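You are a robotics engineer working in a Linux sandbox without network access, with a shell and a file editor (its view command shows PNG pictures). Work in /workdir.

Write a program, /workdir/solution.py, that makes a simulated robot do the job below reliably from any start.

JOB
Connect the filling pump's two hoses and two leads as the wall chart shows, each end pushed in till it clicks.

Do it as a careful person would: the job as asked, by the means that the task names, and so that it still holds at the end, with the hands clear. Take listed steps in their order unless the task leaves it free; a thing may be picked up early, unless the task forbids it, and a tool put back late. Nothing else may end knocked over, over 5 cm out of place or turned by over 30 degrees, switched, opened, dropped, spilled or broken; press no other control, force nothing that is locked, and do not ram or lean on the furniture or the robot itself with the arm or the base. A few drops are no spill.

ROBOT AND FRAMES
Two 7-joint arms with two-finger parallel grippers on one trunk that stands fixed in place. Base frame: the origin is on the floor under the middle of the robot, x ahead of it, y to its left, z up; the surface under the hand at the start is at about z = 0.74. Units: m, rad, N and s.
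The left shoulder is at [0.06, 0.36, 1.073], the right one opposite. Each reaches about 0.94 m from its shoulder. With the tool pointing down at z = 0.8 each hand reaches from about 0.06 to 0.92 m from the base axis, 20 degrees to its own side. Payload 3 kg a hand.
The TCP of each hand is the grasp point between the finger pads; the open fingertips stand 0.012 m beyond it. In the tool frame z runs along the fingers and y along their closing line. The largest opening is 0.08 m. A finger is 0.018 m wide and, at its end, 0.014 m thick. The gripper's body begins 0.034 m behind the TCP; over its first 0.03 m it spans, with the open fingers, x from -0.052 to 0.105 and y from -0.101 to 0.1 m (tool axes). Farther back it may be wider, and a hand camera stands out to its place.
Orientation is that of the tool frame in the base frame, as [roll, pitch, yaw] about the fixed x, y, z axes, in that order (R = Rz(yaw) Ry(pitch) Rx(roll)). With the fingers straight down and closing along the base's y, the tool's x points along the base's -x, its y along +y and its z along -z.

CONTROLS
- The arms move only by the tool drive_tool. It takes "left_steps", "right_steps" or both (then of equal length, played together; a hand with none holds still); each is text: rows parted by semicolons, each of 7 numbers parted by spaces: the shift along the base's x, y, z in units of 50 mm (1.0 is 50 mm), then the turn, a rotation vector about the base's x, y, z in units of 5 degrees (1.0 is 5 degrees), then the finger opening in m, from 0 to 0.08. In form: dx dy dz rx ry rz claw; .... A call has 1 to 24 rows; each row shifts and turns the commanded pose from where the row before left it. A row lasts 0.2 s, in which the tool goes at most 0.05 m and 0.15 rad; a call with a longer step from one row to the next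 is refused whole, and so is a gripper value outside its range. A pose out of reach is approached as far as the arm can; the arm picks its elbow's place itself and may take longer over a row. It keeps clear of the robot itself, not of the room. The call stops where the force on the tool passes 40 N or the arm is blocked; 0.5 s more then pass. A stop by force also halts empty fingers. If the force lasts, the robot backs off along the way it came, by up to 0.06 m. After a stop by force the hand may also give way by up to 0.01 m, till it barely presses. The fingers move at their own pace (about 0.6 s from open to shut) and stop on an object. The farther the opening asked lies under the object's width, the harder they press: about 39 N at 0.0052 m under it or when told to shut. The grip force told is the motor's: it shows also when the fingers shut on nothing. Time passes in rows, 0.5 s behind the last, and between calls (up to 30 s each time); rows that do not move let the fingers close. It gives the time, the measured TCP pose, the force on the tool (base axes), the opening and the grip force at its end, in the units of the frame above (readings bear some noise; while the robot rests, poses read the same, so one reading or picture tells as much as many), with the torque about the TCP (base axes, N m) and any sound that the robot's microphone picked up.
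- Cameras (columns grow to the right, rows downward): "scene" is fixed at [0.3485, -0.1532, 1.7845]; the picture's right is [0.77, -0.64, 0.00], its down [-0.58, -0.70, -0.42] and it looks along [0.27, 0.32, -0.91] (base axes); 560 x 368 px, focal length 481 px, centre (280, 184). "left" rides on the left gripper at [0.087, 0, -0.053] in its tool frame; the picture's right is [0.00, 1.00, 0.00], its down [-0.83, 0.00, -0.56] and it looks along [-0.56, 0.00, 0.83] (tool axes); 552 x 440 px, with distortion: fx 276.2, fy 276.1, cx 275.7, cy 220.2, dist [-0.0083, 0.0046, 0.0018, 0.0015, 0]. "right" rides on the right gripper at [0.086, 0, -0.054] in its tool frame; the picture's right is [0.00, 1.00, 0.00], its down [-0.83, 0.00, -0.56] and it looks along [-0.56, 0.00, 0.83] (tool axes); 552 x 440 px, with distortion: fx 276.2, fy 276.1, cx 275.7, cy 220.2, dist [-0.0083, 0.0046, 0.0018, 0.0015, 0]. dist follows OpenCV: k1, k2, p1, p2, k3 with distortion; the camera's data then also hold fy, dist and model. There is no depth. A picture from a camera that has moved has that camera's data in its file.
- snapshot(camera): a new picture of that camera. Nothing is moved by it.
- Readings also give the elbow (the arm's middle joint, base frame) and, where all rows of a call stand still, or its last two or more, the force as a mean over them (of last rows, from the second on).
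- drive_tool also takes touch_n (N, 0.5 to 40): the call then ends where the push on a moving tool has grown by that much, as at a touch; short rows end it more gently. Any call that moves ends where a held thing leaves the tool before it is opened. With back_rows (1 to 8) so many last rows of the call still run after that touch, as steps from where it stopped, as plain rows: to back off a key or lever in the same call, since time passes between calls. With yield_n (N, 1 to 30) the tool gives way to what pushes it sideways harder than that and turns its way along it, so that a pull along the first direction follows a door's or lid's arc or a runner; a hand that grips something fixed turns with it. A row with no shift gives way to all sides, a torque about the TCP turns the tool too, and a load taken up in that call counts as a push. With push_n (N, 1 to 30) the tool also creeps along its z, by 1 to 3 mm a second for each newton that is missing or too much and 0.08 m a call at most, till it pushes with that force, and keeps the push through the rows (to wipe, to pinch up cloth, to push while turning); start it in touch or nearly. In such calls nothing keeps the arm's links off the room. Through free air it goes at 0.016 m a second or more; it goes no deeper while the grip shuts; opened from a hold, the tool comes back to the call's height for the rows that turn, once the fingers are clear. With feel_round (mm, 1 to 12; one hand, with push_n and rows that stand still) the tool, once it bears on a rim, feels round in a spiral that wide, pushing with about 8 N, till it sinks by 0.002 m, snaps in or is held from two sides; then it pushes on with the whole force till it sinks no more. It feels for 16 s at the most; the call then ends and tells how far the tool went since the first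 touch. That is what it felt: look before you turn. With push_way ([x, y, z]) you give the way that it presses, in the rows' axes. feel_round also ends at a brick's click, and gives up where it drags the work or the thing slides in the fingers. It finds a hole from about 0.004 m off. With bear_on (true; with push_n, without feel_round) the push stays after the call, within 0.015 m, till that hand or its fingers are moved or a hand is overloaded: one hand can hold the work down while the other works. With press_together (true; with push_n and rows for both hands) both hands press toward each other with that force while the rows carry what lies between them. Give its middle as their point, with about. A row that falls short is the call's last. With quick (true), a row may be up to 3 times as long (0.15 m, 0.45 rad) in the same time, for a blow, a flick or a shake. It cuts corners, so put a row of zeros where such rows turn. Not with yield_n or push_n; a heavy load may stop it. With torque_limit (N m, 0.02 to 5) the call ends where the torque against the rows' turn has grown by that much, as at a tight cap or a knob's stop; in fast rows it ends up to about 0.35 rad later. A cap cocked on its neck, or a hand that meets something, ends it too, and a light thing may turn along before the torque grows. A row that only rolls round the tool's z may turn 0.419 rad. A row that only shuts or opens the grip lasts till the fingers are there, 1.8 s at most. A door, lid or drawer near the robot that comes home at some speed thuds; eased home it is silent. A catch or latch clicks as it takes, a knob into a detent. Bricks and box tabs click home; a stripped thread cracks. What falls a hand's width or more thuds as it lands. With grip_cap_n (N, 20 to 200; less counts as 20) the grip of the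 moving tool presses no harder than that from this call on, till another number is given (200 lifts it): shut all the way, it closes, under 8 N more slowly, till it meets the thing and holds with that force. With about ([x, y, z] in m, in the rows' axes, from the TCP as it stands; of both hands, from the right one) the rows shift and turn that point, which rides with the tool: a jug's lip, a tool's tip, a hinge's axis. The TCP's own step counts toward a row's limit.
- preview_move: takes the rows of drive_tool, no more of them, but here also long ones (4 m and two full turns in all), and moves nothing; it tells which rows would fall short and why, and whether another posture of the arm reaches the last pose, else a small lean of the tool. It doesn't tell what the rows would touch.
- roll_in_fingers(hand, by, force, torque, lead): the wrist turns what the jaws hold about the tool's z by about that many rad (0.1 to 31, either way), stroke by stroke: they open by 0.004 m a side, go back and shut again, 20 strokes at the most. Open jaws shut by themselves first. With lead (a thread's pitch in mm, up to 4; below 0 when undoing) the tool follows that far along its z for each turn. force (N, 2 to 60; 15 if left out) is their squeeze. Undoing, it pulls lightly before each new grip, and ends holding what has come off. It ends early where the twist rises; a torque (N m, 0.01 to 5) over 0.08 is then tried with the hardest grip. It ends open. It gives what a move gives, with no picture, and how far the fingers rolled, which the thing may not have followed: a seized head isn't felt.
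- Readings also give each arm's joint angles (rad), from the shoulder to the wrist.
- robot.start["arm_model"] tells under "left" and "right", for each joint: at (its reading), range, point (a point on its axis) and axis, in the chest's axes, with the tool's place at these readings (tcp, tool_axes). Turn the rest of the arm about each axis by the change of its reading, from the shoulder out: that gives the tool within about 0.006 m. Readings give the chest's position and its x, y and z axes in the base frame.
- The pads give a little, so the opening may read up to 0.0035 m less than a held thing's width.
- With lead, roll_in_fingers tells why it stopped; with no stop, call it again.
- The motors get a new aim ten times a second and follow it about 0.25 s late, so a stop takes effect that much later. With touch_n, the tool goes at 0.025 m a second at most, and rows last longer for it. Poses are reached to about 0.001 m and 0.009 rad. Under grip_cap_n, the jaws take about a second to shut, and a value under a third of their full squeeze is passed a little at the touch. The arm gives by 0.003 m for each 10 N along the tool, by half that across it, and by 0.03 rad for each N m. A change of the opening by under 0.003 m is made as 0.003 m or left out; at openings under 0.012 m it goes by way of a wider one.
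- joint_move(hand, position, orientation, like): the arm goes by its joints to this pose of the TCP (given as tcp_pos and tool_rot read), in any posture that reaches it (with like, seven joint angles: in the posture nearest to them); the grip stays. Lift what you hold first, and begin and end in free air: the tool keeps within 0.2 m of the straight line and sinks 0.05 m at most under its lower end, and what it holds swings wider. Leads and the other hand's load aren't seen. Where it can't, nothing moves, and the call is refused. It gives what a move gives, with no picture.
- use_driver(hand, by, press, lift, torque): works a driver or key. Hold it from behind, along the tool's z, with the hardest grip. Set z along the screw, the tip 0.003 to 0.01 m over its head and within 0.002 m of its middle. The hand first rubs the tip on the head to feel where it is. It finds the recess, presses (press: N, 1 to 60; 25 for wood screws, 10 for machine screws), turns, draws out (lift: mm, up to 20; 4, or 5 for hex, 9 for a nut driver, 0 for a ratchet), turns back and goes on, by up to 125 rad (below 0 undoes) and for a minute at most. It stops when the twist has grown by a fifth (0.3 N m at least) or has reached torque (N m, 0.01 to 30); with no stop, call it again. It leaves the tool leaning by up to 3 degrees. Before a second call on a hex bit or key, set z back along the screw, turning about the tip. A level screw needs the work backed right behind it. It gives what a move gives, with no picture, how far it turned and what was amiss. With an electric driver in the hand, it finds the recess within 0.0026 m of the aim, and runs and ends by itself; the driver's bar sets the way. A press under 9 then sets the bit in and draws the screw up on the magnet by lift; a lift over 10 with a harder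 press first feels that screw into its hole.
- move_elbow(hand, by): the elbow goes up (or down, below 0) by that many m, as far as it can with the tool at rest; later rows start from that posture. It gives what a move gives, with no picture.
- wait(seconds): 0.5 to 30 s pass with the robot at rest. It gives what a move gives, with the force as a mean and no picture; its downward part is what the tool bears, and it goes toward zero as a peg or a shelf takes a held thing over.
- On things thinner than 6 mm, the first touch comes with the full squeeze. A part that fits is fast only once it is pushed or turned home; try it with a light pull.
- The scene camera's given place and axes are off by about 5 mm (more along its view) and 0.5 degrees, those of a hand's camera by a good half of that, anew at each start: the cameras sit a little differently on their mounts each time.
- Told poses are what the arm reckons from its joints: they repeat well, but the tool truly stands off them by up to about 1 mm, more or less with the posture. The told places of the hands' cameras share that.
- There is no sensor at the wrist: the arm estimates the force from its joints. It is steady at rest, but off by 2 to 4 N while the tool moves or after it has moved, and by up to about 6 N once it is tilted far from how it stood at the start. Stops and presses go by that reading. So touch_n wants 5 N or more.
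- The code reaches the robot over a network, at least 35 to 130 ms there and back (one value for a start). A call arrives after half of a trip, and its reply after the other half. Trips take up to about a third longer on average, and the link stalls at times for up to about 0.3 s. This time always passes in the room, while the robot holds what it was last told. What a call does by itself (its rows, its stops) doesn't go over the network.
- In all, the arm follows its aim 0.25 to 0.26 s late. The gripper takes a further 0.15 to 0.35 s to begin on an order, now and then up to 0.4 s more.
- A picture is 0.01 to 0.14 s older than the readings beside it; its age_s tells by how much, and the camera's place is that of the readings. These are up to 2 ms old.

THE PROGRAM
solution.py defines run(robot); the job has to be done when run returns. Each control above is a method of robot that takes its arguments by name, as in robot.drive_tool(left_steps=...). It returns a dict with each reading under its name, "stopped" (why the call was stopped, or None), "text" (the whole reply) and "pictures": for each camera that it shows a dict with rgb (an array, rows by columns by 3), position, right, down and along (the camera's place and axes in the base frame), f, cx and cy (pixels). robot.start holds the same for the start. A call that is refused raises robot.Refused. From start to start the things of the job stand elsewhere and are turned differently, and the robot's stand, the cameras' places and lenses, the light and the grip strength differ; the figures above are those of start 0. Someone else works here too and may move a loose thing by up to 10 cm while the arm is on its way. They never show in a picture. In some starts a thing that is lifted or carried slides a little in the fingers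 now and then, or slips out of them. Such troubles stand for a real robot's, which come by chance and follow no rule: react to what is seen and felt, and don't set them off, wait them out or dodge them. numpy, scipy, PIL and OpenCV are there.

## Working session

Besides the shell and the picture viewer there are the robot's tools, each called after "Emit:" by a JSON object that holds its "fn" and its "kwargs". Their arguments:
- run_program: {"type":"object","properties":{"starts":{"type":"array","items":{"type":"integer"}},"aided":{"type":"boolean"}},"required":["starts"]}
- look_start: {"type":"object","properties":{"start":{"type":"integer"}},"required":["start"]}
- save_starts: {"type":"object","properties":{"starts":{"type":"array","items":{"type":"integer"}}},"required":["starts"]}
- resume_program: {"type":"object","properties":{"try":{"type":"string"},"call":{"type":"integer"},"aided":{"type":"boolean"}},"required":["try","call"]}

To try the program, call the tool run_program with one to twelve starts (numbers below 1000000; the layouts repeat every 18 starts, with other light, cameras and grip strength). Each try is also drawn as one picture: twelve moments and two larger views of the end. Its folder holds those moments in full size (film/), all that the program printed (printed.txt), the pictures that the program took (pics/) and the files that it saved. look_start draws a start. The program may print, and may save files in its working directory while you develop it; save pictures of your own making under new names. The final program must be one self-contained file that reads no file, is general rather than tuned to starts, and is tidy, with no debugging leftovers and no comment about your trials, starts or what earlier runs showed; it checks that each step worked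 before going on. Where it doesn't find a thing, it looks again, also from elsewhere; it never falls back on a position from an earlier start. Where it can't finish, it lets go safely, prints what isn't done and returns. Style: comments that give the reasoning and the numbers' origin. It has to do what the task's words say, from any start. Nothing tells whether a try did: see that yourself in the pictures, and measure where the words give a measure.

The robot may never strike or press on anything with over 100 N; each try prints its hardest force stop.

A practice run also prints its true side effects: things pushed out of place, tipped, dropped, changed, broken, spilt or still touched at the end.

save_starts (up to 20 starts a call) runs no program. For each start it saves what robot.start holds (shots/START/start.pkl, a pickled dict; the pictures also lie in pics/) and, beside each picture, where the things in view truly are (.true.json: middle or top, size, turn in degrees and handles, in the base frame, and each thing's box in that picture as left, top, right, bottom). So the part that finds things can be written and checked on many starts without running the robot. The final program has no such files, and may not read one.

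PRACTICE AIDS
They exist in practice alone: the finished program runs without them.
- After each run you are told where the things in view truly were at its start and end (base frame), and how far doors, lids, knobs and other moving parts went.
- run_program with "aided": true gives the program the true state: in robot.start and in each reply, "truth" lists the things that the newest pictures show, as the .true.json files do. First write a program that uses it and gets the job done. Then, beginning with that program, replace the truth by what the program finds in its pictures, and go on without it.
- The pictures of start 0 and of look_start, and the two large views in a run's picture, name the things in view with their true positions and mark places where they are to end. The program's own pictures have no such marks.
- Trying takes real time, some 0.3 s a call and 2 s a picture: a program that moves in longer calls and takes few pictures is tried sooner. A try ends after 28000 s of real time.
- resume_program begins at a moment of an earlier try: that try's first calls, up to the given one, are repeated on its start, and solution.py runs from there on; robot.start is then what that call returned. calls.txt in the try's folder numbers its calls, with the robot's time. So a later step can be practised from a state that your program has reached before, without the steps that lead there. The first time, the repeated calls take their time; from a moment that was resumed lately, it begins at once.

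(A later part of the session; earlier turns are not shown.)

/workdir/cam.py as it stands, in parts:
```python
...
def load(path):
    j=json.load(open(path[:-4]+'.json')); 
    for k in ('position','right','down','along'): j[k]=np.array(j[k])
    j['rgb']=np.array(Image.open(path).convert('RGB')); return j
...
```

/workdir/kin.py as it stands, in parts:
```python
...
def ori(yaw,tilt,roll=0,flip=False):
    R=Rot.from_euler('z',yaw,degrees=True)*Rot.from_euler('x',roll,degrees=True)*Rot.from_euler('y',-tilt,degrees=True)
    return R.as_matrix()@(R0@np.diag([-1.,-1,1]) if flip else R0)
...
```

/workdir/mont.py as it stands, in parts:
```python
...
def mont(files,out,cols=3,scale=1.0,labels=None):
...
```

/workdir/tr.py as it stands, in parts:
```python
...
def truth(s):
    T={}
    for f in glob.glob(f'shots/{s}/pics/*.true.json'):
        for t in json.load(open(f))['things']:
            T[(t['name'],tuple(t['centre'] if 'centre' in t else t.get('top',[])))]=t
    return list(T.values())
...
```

```bash
cd /workdir; ls; echo; cat kin.py; echo ------; cat dev.py; echo ------; cat cam.py; echo -----; cat tr.py; echo ----; cat mont.py
```

```text
__pycache__
cam.py
dev.py
kin.py
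mont.py
pics
runs
shots
solution.py
start0
t1.py
tr.py
v

import numpy as np, pickle
from scipy.spatial.transform import Rotation as Rot
R0=np.diag([-1.,1,-1])
def ori(yaw,tilt,roll=0,flip=False):
    R=Rot.from_euler('z',yaw,degrees=True)*Rot.from_euler('x',roll,degrees=True)*Rot.from_euler('y',-tilt,degrees=True)
    return R.as_matrix()@(R0@np.diag([-1.,-1,1]) if flip else R0)
def rod(a,t):
    K=np.array([[0,-a[2],a[1]],[a[2],0,-a[0]],[-a[1],a[0],0]]); return np.eye(3)+np.sin(t)*K+(1-np.cos(t))*K@K
class Arm:
    def __init__(s,st,h):
        m=st['arm_model'][h]; c=np.array(st['chest position']); s.q0=np.array(m['at']); s.rng=np.array(m['range'])
        s.pt=np.array(m['point'])+c; s.ax=np.array(m['axis']); s.ax/=np.linalg.norm(s.ax,axis=1)[:,None]
        s.tcp=np.array(m['tcp'])+c; s.R=np.array(m['tool_axes']).T
    def fk(s,q):
        R=np.eye(3);t=np.zeros(3);P=[];A=[]
        for i in range(7):
            P.append(R@s.pt[i]+t);A.append(R@s.ax[i])
            Q=rod(s.ax[i],q[i]-s.q0[i]); t=t+R@(s.pt[i]-Q@s.pt[i]); R=R@Q
        p=R@s.tcp+t;P=np.array(P);A=np.array(A)
        return p,R@s.R,np.vstack([np.cross(A,p-P).T,A.T]),P
    def ik(s,p,R,q,fix=None,it=60):
        q=np.array(q,float)
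        for _ in range(it):
            pp,RR,J,P=s.fk(q); e=np.r_[p-pp,Rot.from_matrix(R@RR.T).as_rotvec()]
            if np.linalg.norm(e)<1e-4: return q
            if fix is not None: J=J.copy();J[:,fix]=0
            dq=J.T@np.linalg.solve(J@J.T+1e-4*np.eye(6),e); q=np.clip(q+dq*min(1,.3/abs(dq).max()),s.rng[:,0],s.rng[:,1])
if __name__=='__main__':
    np.set_printoptions(precision=2,suppress=True,linewidth=150)
    st=pickle.load(open('shots/17/start.pkl','rb'))
    a=Arm(st,'right'); print(a.fk(np.array([0.339, 0.457, 0.077, 2.103, -1.541, 0.257, 1.864]))[:2])
    for h,p,yaw in [('right',[.69,-.22,.796],0),('right',[.69,.02,.796],0),('left',[.69,.44,.796],0),('left',[.69,.19,.796],0),('right',[.55,-.2,.756],-90),('right',[.6,.05,.756],-90),('left',[.55,.45,.756],90),('left',[.55,.2,.756],90),('left',[.55,-.1,.756],-90)]:
        a=Arm(st,h); print(h,p,yaw)
        for q3 in (-1.2,-.9,-.6,-.3,0,.3,.6,.9,1.2):
            q=a.ik(np.array(p),ori(yaw,30),[-q3*.7+.3,.6,q3,2.1,0,.8,np.radians(yaw)*(1 if h=='left' else -1)],fix=2)
            if q is not None:
                _,_,J,P=a.fk(q); print('   ',q,'elbow',P[3],'wrist',P[4],'sv %.3f'%np.linalg.svd(J)[1][-1])
------
import numpy as np, time, json, os, pickle
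from scipy.spatial.transform import Rotation as Rot
from kin import *
np.set_printoptions(precision=4,suppress=True,linewidth=170)
Z=np.array([0,0,1.]);X=np.array([1.,0,0]);Y=np.array([0,1.,0])
def postures(a,p,R):
    out=[]
    for q3 in (-1.3,-1.1,-.9,-.6,-.3,0,.3,.6,.9):
        for q5,q7 in ((0,0),(1.3,-1.5),(-1.3,1.5),(0,1.8),(0,-2.5)):
            q=a.ik(np.array(p),R,[-q3*.7+.3,.6,q3,2.1,q5,.7,q7],fix=2,it=30)
            if q is not None and not any(abs(q-o).max()<.05 for o in out): out.append(q)
    return out
def margin(a,q): return np.minimum(q-a.rng[:,0],a.rng[:,1]-q).min()
def follow(a,q,poses):
    m=margin(a,q)
    p0,Ra,_,_=a.fk(q)
    for p1,R1 in poses:
        w=Rot.from_matrix(R1@Ra.T).as_rotvec(); n=int(max(np.linalg.norm(w)/.1,np.linalg.norm(p1-p0)/.03))+1
        for i in range(1,n+1):
            q2=a.ik(p0+(p1-p0)*i/n,Rot.from_rotvec(w*i/n).as_matrix()@Ra,q,it=15)
            if q2 is None or abs(q2-q).max()>.5: return -1,q
            q=q2; m=min(m,margin(a,q))
        p0,Ra=p1,R1
    return m,q
def yawof(a): return np.degrees(np.arctan2(a[1],a[0]))
GEO={'red':(.046,.016,.017),'blue':(.046,.016,.017),'black':(.04,.012,.013),'yellow':(.044,.015,.013)}
class B:
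    def __init__(s,robot):
        s.r=robot; s.st=dict(robot.start); s.g={h:min(.08,robot.start[h+'_finger_gap']) for h in ('left','right')}
        st0=pickle.load(open('/workdir/shots/17/start.pkl','rb'))
        s.arm={h:Arm(st0,h) for h in ('left','right')}; s.T={}; s.upd(robot.start); s.cmd={h:s.pose(h) for h in s.arm}; s.v=True
    def upd(s,r):
        s.st.update(r)
        if 'truth' in r:
            for n in {t['name'] for t in r['truth']}: s.T[n]=[t for t in r['truth'] if t['name']==n]
        return r
    def pose(s,h): return np.array(s.st[h+'_tcp_pos']),Rot.from_euler('xyz',s.st[h+'_tool_rot']).as_matrix()
    def rep(s,h,tag):
        q,Rq=s.pose(h); p,R=s.cmd[h]
        extra=[l for l in s.st['text'].split('\n') if not l.startswith(('left_','right_','time','chest','left joints','right joints','stops so'))]
        if s.v or extra: print(tag,h[0],s.st['time'],q,'e',np.round((q-p)*1e3,1),np.round(Rot.from_matrix(Rq@R.T).as_rotvec(degrees=True),1),'F',s.st[h+'_ft_force'],'gap',s.st[h+'_finger_gap'],extra or '')
    def go(s,h,p,R=None,g=None,v=.045,w=.14,hold=0,**kw):
        p0,Ra=s.cmd[h]; R=Ra if R is None else R; d=np.array(p)-p0; wv=Rot.from_matrix(R@Ra.T).as_rotvec()
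        if g is not None: s.g[h]=g
        n=int(max(1,np.ceil(np.linalg.norm(d)/v),np.ceil(np.linalg.norm(wv)/w)))
        row=' '.join('%.5f'%x for x in [*(d/n/.05),*(np.degrees(wv)/n/5),s.g[h]])
        rows=[row]*n+['0 0 0 0 0 0 %.4f'%s.g[h]]*hold
        s.cmd[h]=(np.array(p,float),R)
        for i in range(0,len(rows),24):
            s.upd(s.r.drive_tool(**{h+'_steps':';'.join(rows[i:i+24])},**kw))
            if s.st['stopped']: break
        s.rep(h,'go')
        if s.st['stopped']: s.cmd[h]=s.pose(h)
    def step(s,h,d,**kw): s.go(h,s.cmd[h][0]+d,**kw)
    def jmq(s,h,p,R,q):
        s.upd(s.r.joint_move(hand=h,position=list(map(float,p)),orientation=list(map(float,Rot.from_matrix(R).as_euler('xyz'))),like=list(map(float,q)))); s.cmd[h]=(np.array(p,float),R); s.rep(h,'jm')
    def jm(s,h,p,R,then=()):
        A=s.arm[h]; q0=np.array(s.st[h+'_joint angles'])
        c=[(follow(A,q,then),q) for q in postures(A,np.array(p),R)]
        (m,qe),q=max(c,key=lambda c:min(c[0][0],.3)-.02*abs(c[1][2])-.01*abs(c[1]-q0).max())
        s.jmq(h,p,R,q)
    def snap(s,c):
        r=s.r.snapshot(camera=c); 
        if 'truth' in r: s.upd({'truth':r['truth']})
        return r['pictures'][c]
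    def plugs(s,col): return s.T[col+(' coupling' if col in('red','blue') else ' plug')]
    def plug(s,col,near):
        c=col+(' hose' if col in('red','blue') else ' lead')
        P=min((np.array(t['centre']) for t in s.plugs(col)),key=lambda p:np.linalg.norm(p[:2]-near[:2]))
        E=min((np.array(e) for e in s.T[c][0]['corners']),key=lambda e:np.linalg.norm(e-P))
        a=P-E; a[2]=0; return P,a/np.linalg.norm(a)
    def sock(s,name,off=0):
        t=s.T[name][0]; a=np.radians(t['yaw']+90); n=np.array([np.cos(a),np.sin(a),0]); l=np.array([-n[1],n[0],0])
        p=np.array(t['centre'])-.055*n+off*l; p[2]=.790; return p,n
    def park(s,h):
        sg=1 if h=='left' else -1
        p,R=s.cmd[h]
        if p[2]<.95: s.go(h,[min(p[0],.6),p[1],.96],R)
        s.jm(h,[.35,.5*sg,1.05],ori(0,0))
------
import json,numpy as np,cv2
from PIL import Image
from scipy.spatial.transform import Rotation as Rot
def load(path):
    j=json.load(open(path[:-4]+'.json')); 
    for k in ('position','right','down','along'): j[k]=np.array(j[k])
    j['rgb']=np.array(Image.open(path).convert('RGB')); return j
def proj(c,P):
    P=np.asarray(P,float)-c['position']; z=P@c['along']; x=P@c['right']/z; y=P@c['down']/z
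    if 'dist' in c:
        k1,k2,p1,p2,k3=c['dist']; r=x*x+y*y; s=1+k1*r+k2*r*r+k3*r**3
        x,y=x*s+2*p1*x*y+p2*(r+2*x*x),y*s+p1*(r+2*y*y)+2*p2*x*y
    return np.stack([c['f']*x+c['cx'],c.get('fy',c['f'])*y+c['cy']],-1)
def ortho(c,o,a,b,ra,rb,res):
    A=np.arange(ra[0],ra[1],res*np.sign(ra[1]-ra[0]));B=np.arange(rb[0],rb[1],res*np.sign(rb[1]-rb[0]))
    P=np.asarray(o)+A[None,:,None]*np.asarray(a)+B[:,None,None]*np.asarray(b)
    uv=proj(c,P).astype(np.float32)
    return cv2.remap(c['rgb'],uv[...,0],uv[...,1],cv2.INTER_CUBIC),A,B
def grid(im,A,B,step=.01,col=(0,255,0)):
    o=im.copy()
    for v in np.arange(np.ceil(A.min()/step),A.max()/step)*step:
        i=int(np.argmin(abs(A-v))); cv2.line(o,(i,0),(i,len(B)),col,1)
    for v in np.arange(np.ceil(B.min()/step),B.max()/step)*step:
        i=int(np.argmin(abs(B-v))); cv2.line(o,(0,i),(len(A),i),col,1)
    o=cv2.addWeighted(o,.3,im,.7,0)
    for v in np.arange(np.ceil(A.min()/step),A.max()/step)*step:
        i=int(np.argmin(abs(A-v))); cv2.putText(o,'%d'%round(v*1000),(i-8,10),0,.3,(255,0,0),1)
    for v in np.arange(np.ceil(B.min()/step),B.max()/step)*step:
        i=int(np.argmin(abs(B-v))); cv2.putText(o,'%d'%round(v*1000),(0,i+3),0,.3,(255,0,0),1)
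    return o
-----
import json,glob,pickle,numpy as np
def truth(s):
    T={}
    for f in glob.glob(f'shots/{s}/pics/*.true.json'):
        for t in json.load(open(f))['things']:
            T[(t['name'],tuple(t['centre'] if 'centre' in t else t.get('top',[])))]=t
    return list(T.values())
if __name__=='__main__':
  for s in range(18):
    d=pickle.load(open(f'shots/{s}/start.pkl','rb'))
    print('---',s,d['left_tcp_pos'],d['right_tcp_pos'],d['chest position'],d['chest axes'][0], d['pictures']['left']['f'],d['pictures']['right']['f'])
    for t in sorted(truth(s),key=lambda t:t['name']):
        if 'hose' in t['name'] or 'lead' in t['name'] or 'rocker' in t['name'] or 'plug' in t['name'] or 'coupl' in t['name']: continue
        print('   ',t['name'],t.get('centre'),t.get('size'),t.get('yaw'),t.get('foot_top_z'))
----
import sys,numpy as np
from PIL import Image,ImageDraw
def mont(files,out,cols=3,scale=1.0,labels=None):
    ims=[Image.open(f).convert('RGB') if isinstance(f,str) else Image.fromarray(f) for f in files]
    w=max(i.width for i in ims);h=max(i.height for i in ims)
    w=int(w*scale);h=int(h*scale)
    rows=(len(ims)+cols-1)//cols
    M=Image.new('RGB',(w*cols,h*rows))
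    for k,i in enumerate(ims):
        i=i.resize((int(i.width*scale),int(i.height*scale)),Image.LANCZOS)
        lab=labels[k] if labels else (files[k][-28:] if isinstance(files[k],str) else str(k))
        d=ImageDraw.Draw(i); d.rectangle([0,0,6*len(lab)+4,11],fill=(0,0,0)); d.text((2,0),lab,fill=(255,255,0))
        M.paste(i,((k%cols)*w,(k//cols)*h))
    M.save(out)
if __name__=='__main__':
    mont(sys.argv[4:],sys.argv[1],int(sys.argv[2]),float(sys.argv[3]))
```

```bash
cd /workdir; cat solution.py; ls runs; ls runs/008_start1 runs/008_start1/pics; python3 - <<'E'
import json
t=json.load(open('shots/0/pics/000_scene.true.json')) if __import__('os').path.exists('shots/0/pics/000_scene.true.json') else None
import glob
print(glob.glob('shots/0/*'),glob.glob('shots/0/pics/*'))
print(json.dumps(t)[:3500])
E
```

```text
import sys; sys.path.insert(0,'/workdir')
from dev import *
def run(robot):
    b=B(robot); b.v=False; OUT=sys.stdout; sys.stdout=open(os.devnull,'w')
    def pr(*a): print(*a,file=OUT)
    def state(): return {k:[t['centre'][:2] for t in v] for k,v in b.T.items() if any(w in k for w in ('plug','coupl','unit','can','box','stand','pump'))}
    b.park('right'); b.jm('left',[.45,.35,1.1],ori(0,0)); b.snap('left'); b.jm('left',[.45,-.05,1.1],ori(0,0)); b.snap('left')
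    S0={}
    h='left'
    P,a=b.plug('blue',np.array([.5,-.2])); col='blue'
    L,pin,d=GEO[col]
    R=ori(yawof(a),30); G=P+a*(L/2-pin-.025); G[2]=.7558
    R2=ori(0,30); H=np.array([.6,-.0,.81])
    b.jm(h,G+.1*Z,R,[(G,R),(G+.07*Z,R),(H,R2)]); b.snap(h); P2,_=b.plug(col,P); pr('moved',P2-P); G+=P2-P
    b.go(h,G+.03*Z,R,g=.03); b.snap(h); P3,_=b.plug(col,P); pr('moved',P3-P2)
    b.go(h,G,R,v=.01); b.step(h,0*Z,g=0,hold=3)
    def inh():
        b.snap(h); p,Rm=b.pose(h); t=min(b.plugs(col),key=lambda t:np.linalg.norm(t['centre']-p))
        Ry=Rm@ori(0,30).T
        pr(b.st['time'],np.round(Ry.T@(t['centre']-p)*1e3).astype(int),t['tilt'],b.st[h+'_finger_gap'],b.st[h+'_gripper_force'],end=' | ')
    inh(); b.go(h,G+.07*Z,R,v=.02); inh()
    for i in range(3):
        b.go(h,H,R2,v=.02,w=.1); inh()
        b.go(h,H+.1*Y+.03*Z,R2,v=.02,w=.1); inh()
    b.go(h,H-.05*Z,R2,v=.02);b.step(h,0*Z,g=.03,hold=2); b.step(h,.1*Z)
    pr()
002_start17
003_start17
004_start17
005_start17
006_start16
007_start16
008_start1
008_start10
008_start11
008_start13
008_start14
008_start15
008_start2
008_start3
008_start4
008_start5
008_start8
008_start9
runs/008_start1:
calls.txt
film
film.png
pics
printed.txt
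solution.py

runs/008_start1/pics:
000_left.json
000_left.png
000_right.json
000_right.png
000_scene.json
000_scene.png
003_left.json
003_left.png
006_left.json
006_left.png
009_left.json
009_left.png
011_left.json
011_left.png
014_left.json
014_left.png
['shots/0/start.pkl', 'shots/0/pics'] ['shots/0/pics/000_scene.png', 'shots/0/pics/000_left.json', 'shots/0/pics/000_left.png', 'shots/0/pics/000_scene.json', 'shots/0/pics/000_scene.true.json', 'shots/0/pics/000_right.true.json', 'shots/0/pics/000_right.png', 'shots/0/pics/000_left.true.json', 'shots/0/pics/000_right.json']
{"time_s": 0.0, "things": [{"name": "blue hose", "centre": [0.507, 0.19, 0.745], "corners": [[0.445, 0.44, 0.748], [0.588, -0.055, 0.75], [0.588, -0.055, 0.75], [0.445, 0.44, 0.748]], "top_z": 0.75, "box": [156, 172, 335, 290]}, {"name": "blue coupling", "centre": [0.44, 0.464, 0.748], "size": [0.017, 0.017, 0.046], "yaw": -135.0, "tilt": 90, "foot_top_z": [0.74, 0.757], "box": [139, 160, 157, 174]}, {"name": "blue coupling", "centre": [0.598, -0.078, 0.749], "size": [0.017, 0.017, 0.046], "yaw": 113.0, "tilt": 87, "foot_top_z": [0.739, 0.758], "box": [335, 287, 346, 298]}, {"name": "red hose", "centre": [0.561, 0.065, 0.744], "corners": [[0.537, -0.192, 0.748], [0.537, -0.192, 0.748], [0.586, 0.321, 0.748], [0.586, 0.321, 0.748]], "top_z": 0.748, "box": [231, 173, 339, 319]}, {"name": "red coupling", "centre": [0.589, 0.346, 0.748], "size": [0.017, 0.017, 0.046], "yaw": -135.0, "tilt": 90, "foot_top_z": [0.74, 0.757], "box": [219, 157, 233, 174]}, {"name": "red coupling", "centre": [0.535, -0.217, 0.748], "size": [0.017, 0.017, 0.046], "yaw": -66.0, "tilt": 90, "foot_top_z": [0.74, 0.757]}, {"name": "black lead", "centre": [0.619, 0.238, 0.743], "corners": [[0.613, 0.072, 0.747], [0.613, 0.072, 0.747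], [0.656, 0.401, 0.746], [0.656, 0.401, 0.746]], "top_z": 0.748, "box": [234, 136, 305, 240]}, {"name": "black plug", "centre": [0.662, 0.422, 0.746], "size": [0.013, 0.013, 0.04], "yaw": 165.0, "tilt": 90, "foot_top_z": [0.74, 0.753], "box": [226, 121, 236, 137]}, {"name": "black plug", "centre": [0.619, 0.052, 0.747], "size": [0.013, 0.013, 0.04], "yaw": 110.0, "tilt": 88, "foot_top_z": [0.74, 0.754], "box": [304, 238, 323, 250]}, {"name": "yellow lead", "centre": [0.614, 0.009, 0.743], "corners": [[0.598, 0.176, 0.746], [0.629, -0.159, 0.746], [0.629, -0.159, 0.746], [0.598, 0.176, 0.746]], "top_z": 0.746, "box": [274, 213, 349, 282]}, {"name": "yellow plug", "centre": [0.593, 0.2, 0.746], "size": [0.013, 0.013, 0.044], "yaw": 57.0, "tilt": 90, "foot_top_z": [0.74, 0.753], "box": [257, 200, 275, 214]}, {"name": "yellow plug", "centre": [0.631, -0.182, 0.746], "size": [0.013, 0.013, 0.044], "yaw": 24.0, "tilt": 90, "foot_top_z": [0.74, 0.753], "box": [385, 314, 401, 331]}, {"name": "nozzle stand", "centre": [0.73, -0.221, 0.853], "size": [0.12, 0.11, 0.226], "yaw": -95.0, "tilt": 0, "foot_top_z": [0.74, 0.966], "box": [401, 298, 466, 346]}, {"name": "yellow switch box", "centre": [0.742, -0.091, 0.787], "size": [0.08, 0.11, 0.093], "yaw": -90.0, "tilt": 0, "foot_top_z": [0.74, 0.833]}, {"name": "light switch rocker", "centre": [0.833, 0.2, 1.243], "handles": [[0.834, 0.2, 1.223]], "moves": "turns", "axis": [0.0, -1.0, 0.0], "pivot": [0.835, 0.2, 1.243], "now": 7.0, "shut_open": [-7.0, 7.0], "box": [368, 0, 387, 12]}, {"name": "filling pump", "centre": [0.776, 0.105, 0.817], "size": [0.25, 0.11, 0.154], "yaw": -90.0, "tilt": 0, "foot_top_z": [0.74, 0.894], "box": [298, 115, 411, 229]}]}
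```

```bash
cd /workdir; python3 mont.py v/a.png 3 1.0 runs/008_start1/pics/003_left.png runs/008_start1/pics/006_left.png runs/008_start1/pics/011_left.png runs/008_start4/pics/003_left.png runs/008_start4/pics/006_left.png runs/008_start4/pics/011_left.png; cat runs/008_start1/pics/003_left.json; ls runs/006_start16/pics | grep png | tr '\n' ' '; ls runs/007_start16/pics | grep png | tr '\n' ' '
```

```text
{"position": [0.3635, 0.3505, 1.1537], "right": [-0.0004, 1.0, -0.0006], "down": [0.8274, 0.0007, 0.5617], "along": [0.5617, -0.0002, -0.8274], "f": 276.2, "cx": 275.7, "cy": 220.2, "fy": 276.1, "dist": [-0.0083, 0.0046, 0.0018, 0.0015, 0], "model": "radial", "age_s": 0.036}000_left.png 000_right.png 000_scene.png 004_left.png 006_left.png 008_left.png 014_right.png 016_right.png 018_right.png 025_left.png 028_left.png 033_left.png 037_left.png 045_right.png 049_right.png 054_right.png 057_right.png 064_scene.png 066_right.png 078_right.png 083_right.png 087_right.png 092_right.png 097_right.png 101_right.png 106_right.png 110_right.png 115_right.png 119_right.png 124_right.png 128_right.png 133_right.png 138_right.png 141_right.png 143_right.png 145_right.png 151_right.png 161_right.png 166_right.png 170_right.png 174_right.png 179_right.png 183_right.png 187_right.png 192_right.png 196_right.png 200_right.png 205_right.png 209_right.png 213_right.png 219_right.png 221_right.png 223_right.png 225_right.png 232_left.png 242_left.png 247_left.png 251_left.png 255_left.png 259_left.png 264_left.png 268_left.png 272_left.png 276_left.png 281_left.png 285_left.png 289_left.png 293_left.png 299_left.png 301_left.png 303_left.png 305_left.png 
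```

View /workdir/v/a.png

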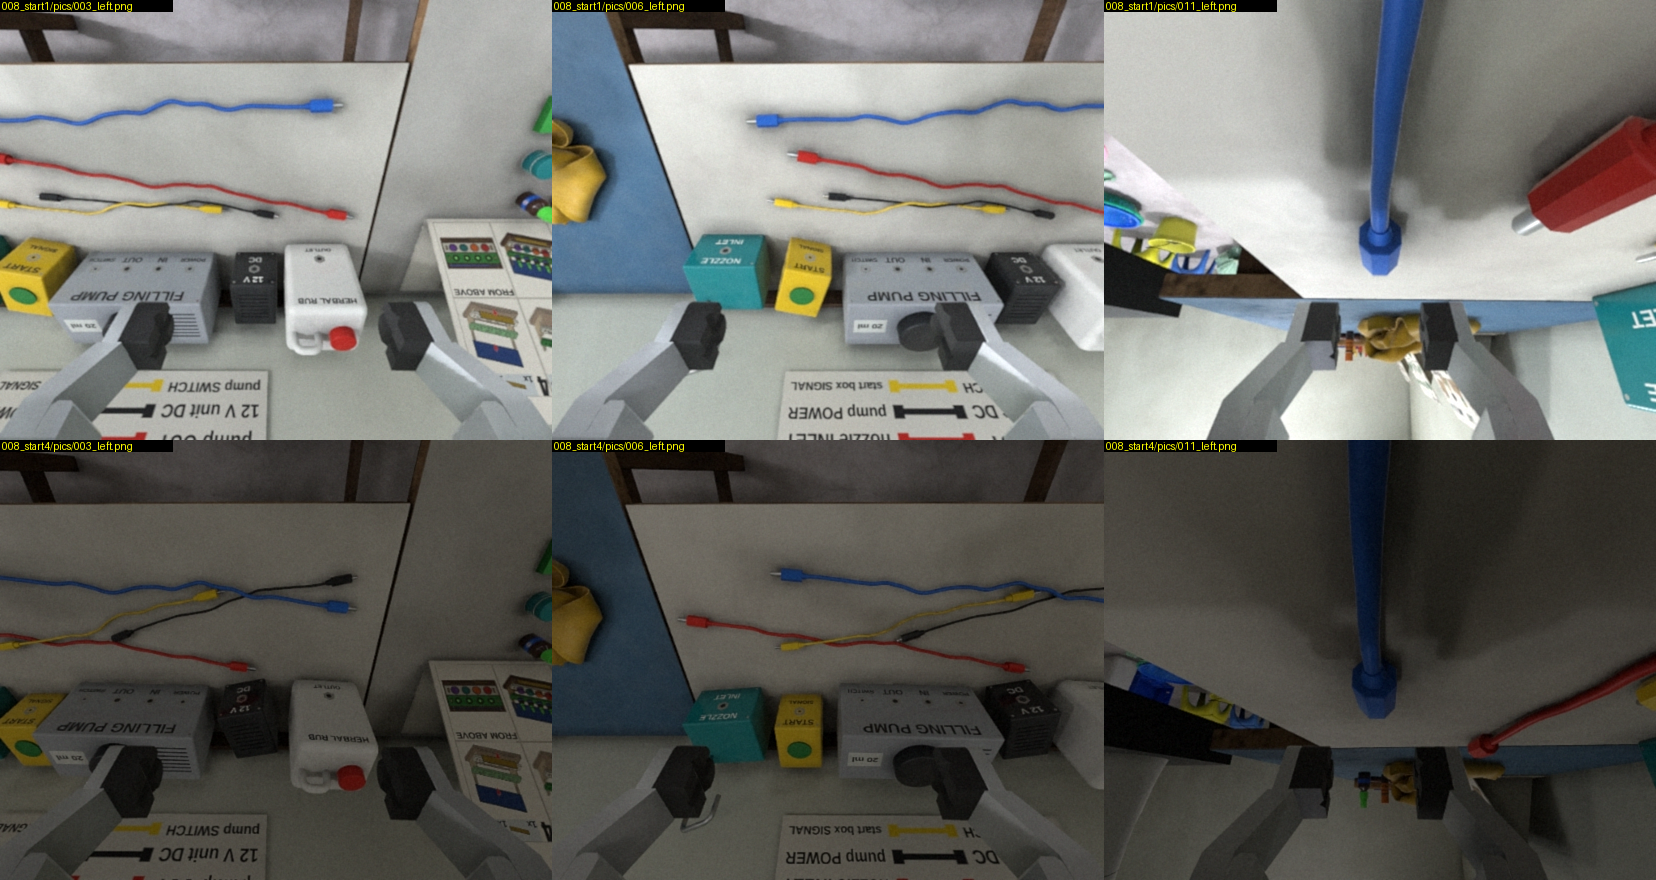

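```bash
cd /workdir; python3 mont.py v/a.png 3 1.0 runs/006_start16/pics/004_left.png runs/006_start16/pics/008_left.png runs/006_start16/pics/016_right.png runs/007_start16/pics/083_right.png runs/007_start16/pics/138_right.png runs/007_start16/pics/299_left.png
```

```text
(no output)
```

View /workdir/v/a.png

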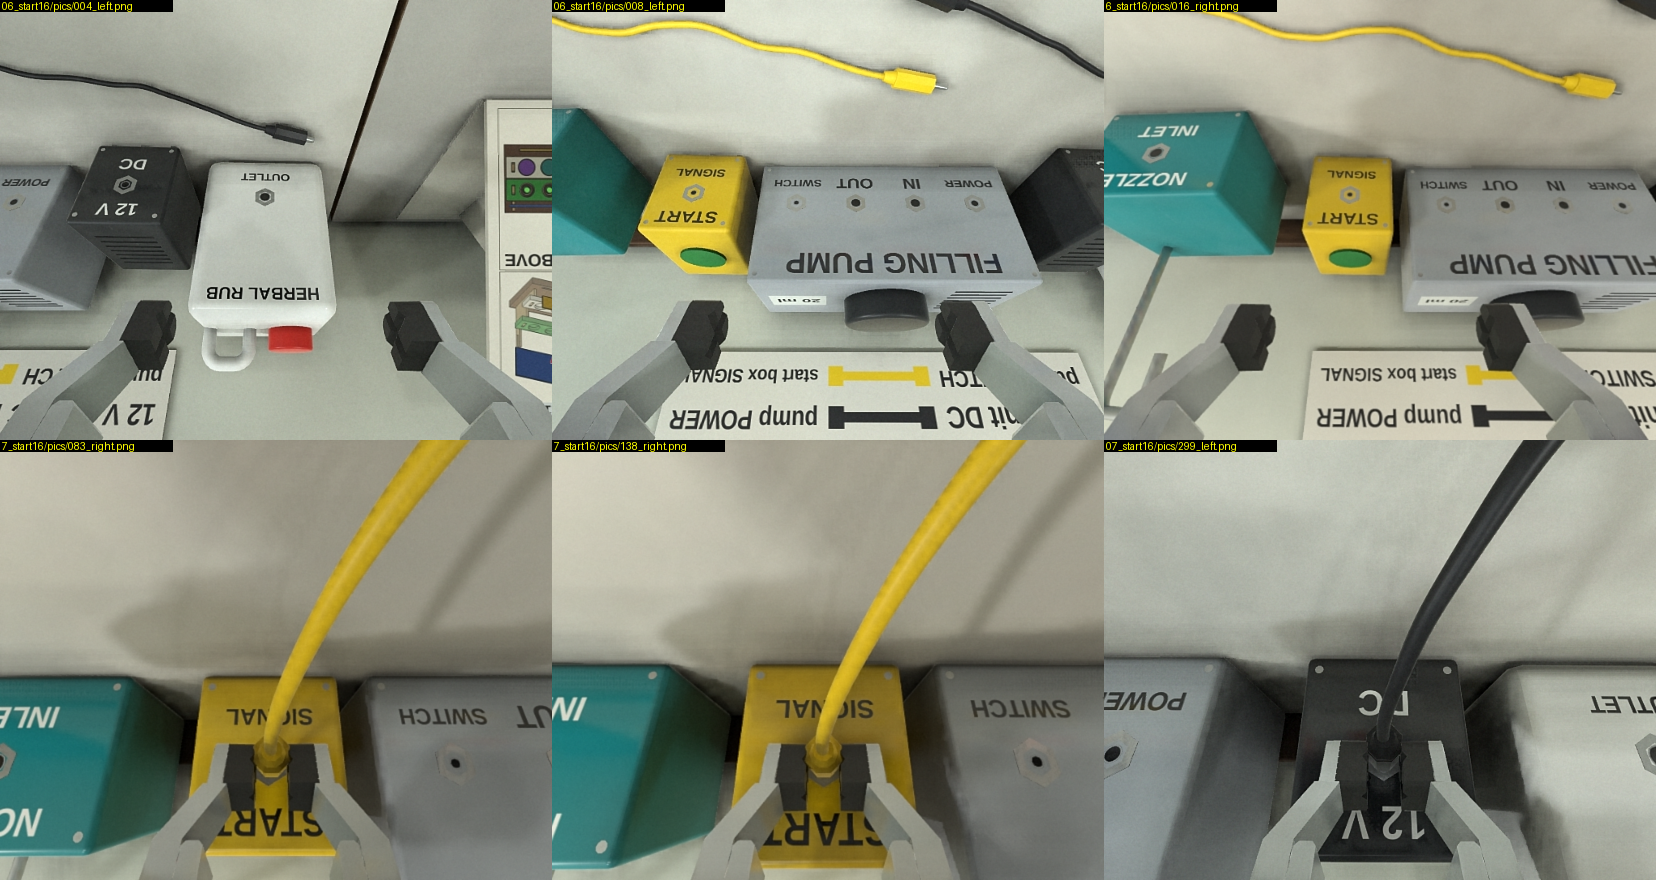

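```bash
cd /workdir; cat > t2.py <<'E'
import numpy as np,cv2,glob,pickle
from cam import *
from mont import mont
from scipy.spatial.transform import Rotation as Rot
ims=[];lab=[]
for f in ['runs/006_start16/pics/004_left.png','runs/006_start16/pics/016_right.png','runs/008_start1/pics/011_left.png','runs/008_start4/pics/011_left.png']:
    c=load(f); im=c['rgb']
    x0=100 if '011' not in f else 170
    for a in (x0,552-x0-90):
        cr=im[285:385,a:a+90].astype(float); cr=np.clip(cr/np.percentile(cr,95),0,1)**.7*255
        ims.append(cv2.resize(cr.astype(np.uint8),None,fx=4.4,fy=4.4,interpolation=cv2.INTER_CUBIC)); lab.append(f[-24:]+' x0=%d'%a)
mont(ims,'v/a.png',4,1,lab)
for s in range(0,18,3):
    d=pickle.load(open(f'shots/{s}/start.pkl','rb'))
    for h in ('left','right'):
        c=d['pictures'][h]; R=Rot.from_euler('xyz',d[h+'_tool_rot']).as_matrix()
        print(s,h,np.round(R.T@(np.array(c['position'])-d[h+'_tcp_pos']),4),np.round(R.T@c['along'],3),np.round(R.T@c['right'],3),c['f'],c['cx'],c['cy'],c.get('dist'),d[h+'_finger_gap'])
print(d['pictures']['left'].keys())
E
python3 t2.py
```

```text
0 left [ 0.0875 -0.0005 -0.053 ] [-0.562 -0.002  0.827] [-0.001  1.     0.001] 276.2 275.7 220.2 [-0.0083  0.0046  0.0018  0.0015  0.    ] 0.0799
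0 right [ 0.0857 -0.0009 -0.054 ] [-0.563 -0.     0.826] [-0.001  1.    -0.   ] 276.2 275.7 220.2 [-0.0083  0.0046  0.0018  0.0015  0.    ] 0.0799
3 left [ 0.0859 -0.0004 -0.0538] [-0.564  0.     0.826] [0.001 1.    0.   ] 276.2 275.7 220.2 [-0.0083  0.0046  0.0018  0.0015  0.    ] 0.0801
3 right [ 0.0853 -0.0006 -0.0541] [-0.562  0.001  0.827] [ 0.001  1.    -0.   ] 276.2 275.7 220.2 [-0.0083  0.0046  0.0018  0.0015  0.    ] 0.0801
6 left [ 0.086   0.0001 -0.054 ] [-0.564 -0.001  0.826] [-0.     1.     0.001] 276.2 275.7 220.2 [-0.0083  0.0046  0.0018  0.0015  0.    ] 0.08
6 right [ 0.0855  0.0005 -0.0538] [-0.563 -0.001  0.826] [0.001 1.    0.001] 276.2 275.7 220.2 [-0.0083  0.0046  0.0018  0.0015  0.    ] 0.08
9 left [ 0.0865 -0.     -0.0541] [-0.563  0.     0.827] [0. 1. 0.] 276.2 275.7 220.2 [-0.0083  0.0046  0.0018  0.0015  0.    ] 0.0799
9 right [ 0.087  -0.0003 -0.054 ] [-0.563  0.001  0.826] [0.001 1.    0.   ] 276.2 275.7 220.2 [-0.0083  0.0046  0.0018  0.0015  0.    ] 0.0799
12 left [ 0.0857  0.0004 -0.0541] [-0.561  0.001  0.828] [-0.     1.    -0.001] 276.2 275.7 220.2 [-0.0083  0.0046  0.0018  0.0015  0.    ] 0.0799
12 right [ 0.0872  0.0011 -0.054 ] [-0.561  0.     0.828] [-0.001  1.    -0.001] 276.2 275.7 220.2 [-0.0083  0.0046  0.0018  0.0015  0.    ] 0.0799
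15 left [ 0.0864  0.0003 -0.054 ] [-0.563 -0.001  0.827] [-0.002  1.    -0.   ] 276.2 275.7 220.2 [-0.0083  0.0046  0.0018  0.0015  0.    ] 0.08
15 right [ 0.0873  0.0003 -0.054 ] [-0.562 -0.001  0.827] [-0.001  1.     0.001] 276.2 275.7 220.2 [-0.0083  0.0046  0.0018  0.0015  0.    ] 0.08
dict_keys(['position', 'right', 'down', 'along', 'f', 'cx', 'cy', 'fy', 'dist', 'model', 'age_s', 'rgb'])
```

View /workdir/v/a.png

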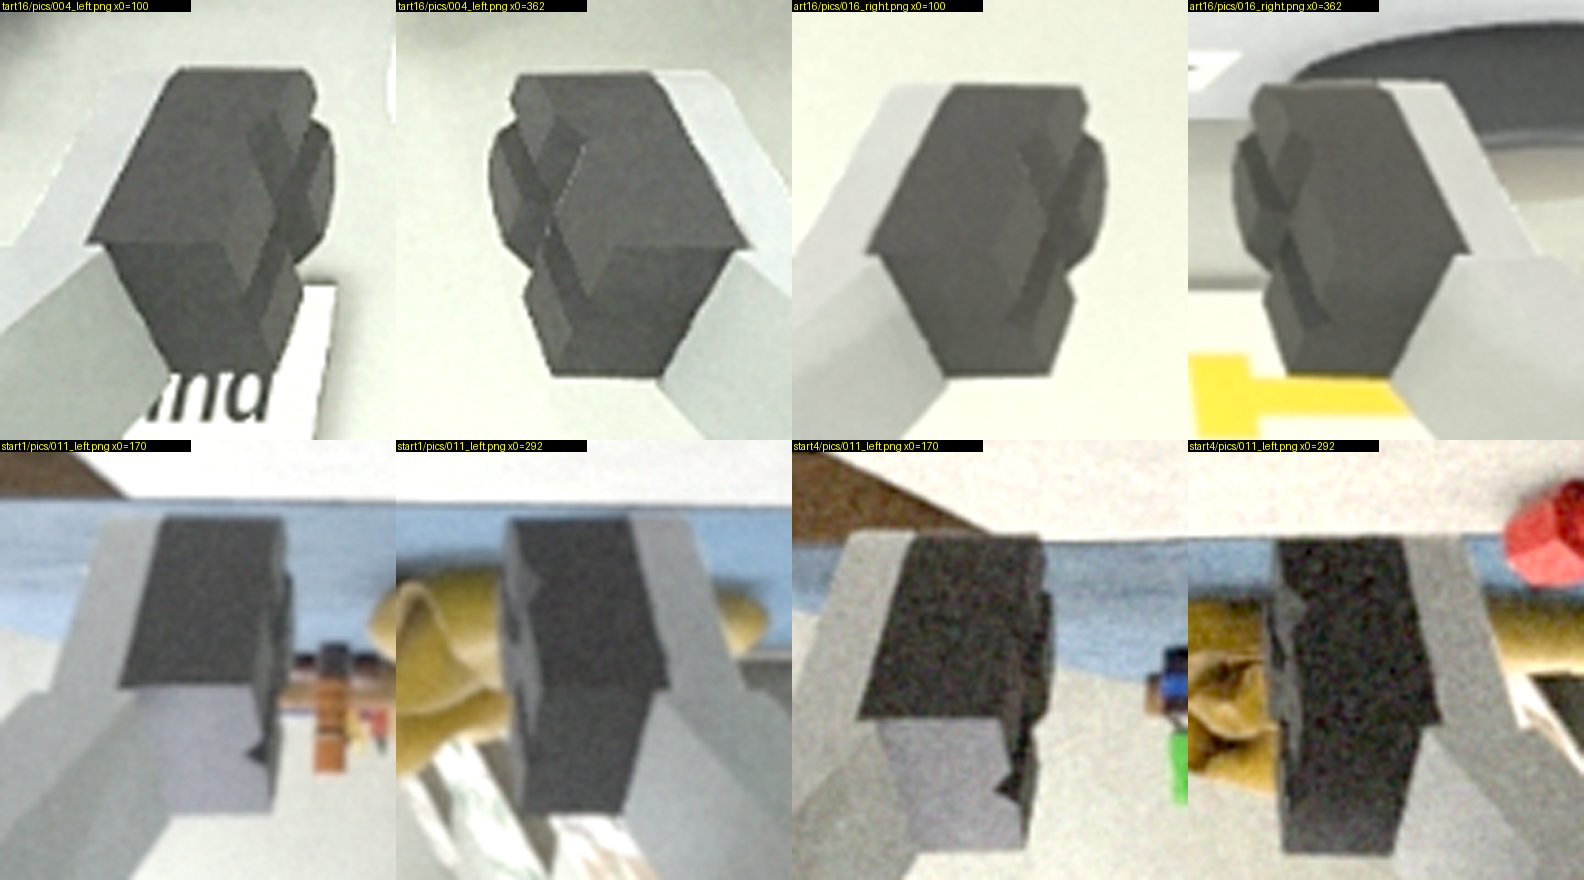

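```bash
cd /workdir; head -12 runs/008_start1/calls.txt | cut -c1-200; cat > rec.py <<'E'
# development only: records every reply so that perception can be replayed offline
import pickle,glob,numpy as np
from PIL import Image
class Rec:
    def __init__(s,robot):
        s._r=robot; s.start=robot.start; s.Refused=robot.Refused; s.log=[]; s.truth={}; s._add('start',{},robot.start)
    def _add(s,n,kw,r):
        d={k:v for k,v in r.items() if k!='pictures'}
        d['pictures']={c:{k:v for k,v in p.items() if k!='rgb'} for c,p in r.get('pictures',{}).items()}
        s.log.append((n,kw,d))
        for nm in {t['name'] for t in r.get('truth',[])}: s.truth[nm]=[t for t in r['truth'] if t['name']==nm]
    def save(s): pickle.dump(s.log,open('log.pkl','wb'))
    def __getattr__(s,n):
        f=getattr(s._r,n)
        def g(**kw):
            try: r=f(**kw)
            except s.Refused as e:
                s.log.append((n,kw,{'refused':str(e),'pictures':{}})); raise
            s._add(n,kw,r); return r
        return g
def load(run):
    log=pickle.load(open(run+'/log.pkl','rb'))
    for cam in ('left','right','scene'):
        fs=sorted(glob.glob(run+'/pics/*_%s.png'%cam),key=lambda f:int(f.split('/')[-1].split('_')[0]))
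        es=[d for n,kw,d in log if cam in d['pictures']]
        for f,d in zip(fs,es): d['pictures'][cam]['file']=f
    return log
def pic(d,cam=None):
    cam=cam or next(iter(d['pictures'])); p=dict(d['pictures'][cam]); p['rgb']=np.array(Image.open(p['file']).convert('RGB')); return p
class Replay:
    class Refused(Exception): pass
    def __init__(s,run):
        s.log=load(run); s.i=0; s.start=s._out(s.log[0][2])
    def _out(s,d):
        d=dict(d); d['pictures']={c:pic(d,c) for c in d['pictures']}; return d
    def __getattr__(s,n):
        def g(**kw):
            s.i+=1; m,k,d=s.log[s.i]
            assert m==n,('diverged',s.i,m,n)
            if 'refused' in d: raise s.Refused(d['refused'])
            return s._out(d)
        return g
E
cat > solution.py <<'E'
import sys; sys.path.insert(0,'/workdir')
import numpy as np
from scipy.spatial.transform import Rotation as Rot
from kin import ori
from rec import Rec
def run(robot):
    r=Rec(robot); st=dict(robot.start)
    def both(goals):
        D={}
        for h,(p,R) in goals.items():
            D[h]=(np.array(p)-st[h+'_tcp_pos'],Rot.from_matrix(R@Rot.from_euler('xyz',st[h+'_tool_rot']).as_matrix().T).as_rotvec())
        n=int(max(max(np.linalg.norm(d)/.045,np.linalg.norm(w)/.14) for d,w in D.values()))+1
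        o=r.drive_tool(**{h+'_steps':';'.join([' '.join('%.5f'%x for x in [*(d/n/.05),*(np.degrees(w)/n/5),.08])]*n) for h,(d,w) in D.items()})
        st.update(o)
        if o['stopped'] or 'reach' in o['text']: print(o['text'])
    for y in (.56,.44,.32,.20):
        both({'left':([.58,y,.95],ori(0,25)),'right':([.58,y-.44,.95],ori(0,25))})
        r.snapshot(camera='left'); r.snapshot(camera='right')
    for y in (.28,.48):
        both({'left':([.49,y,1.02],ori(0,0)),'right':([.49,y-.42,1.02],ori(0,0))})
        r.snapshot(camera='left'); r.snapshot(camera='right')
    r.save()
E
```

```text
1 2.9 s joint_move
2 4.9 s joint_move
3 5.0 s snapshot
4 7.6 s joint_move
5 7.7 s snapshot
6 12.7 s joint_move
7 12.8 s snapshot
8 14.3 s drive_tool
9 14.4 s snapshot
10 15.9 s drive_tool
11 17.5 s drive_tool
12 17.6 s snapshot
```

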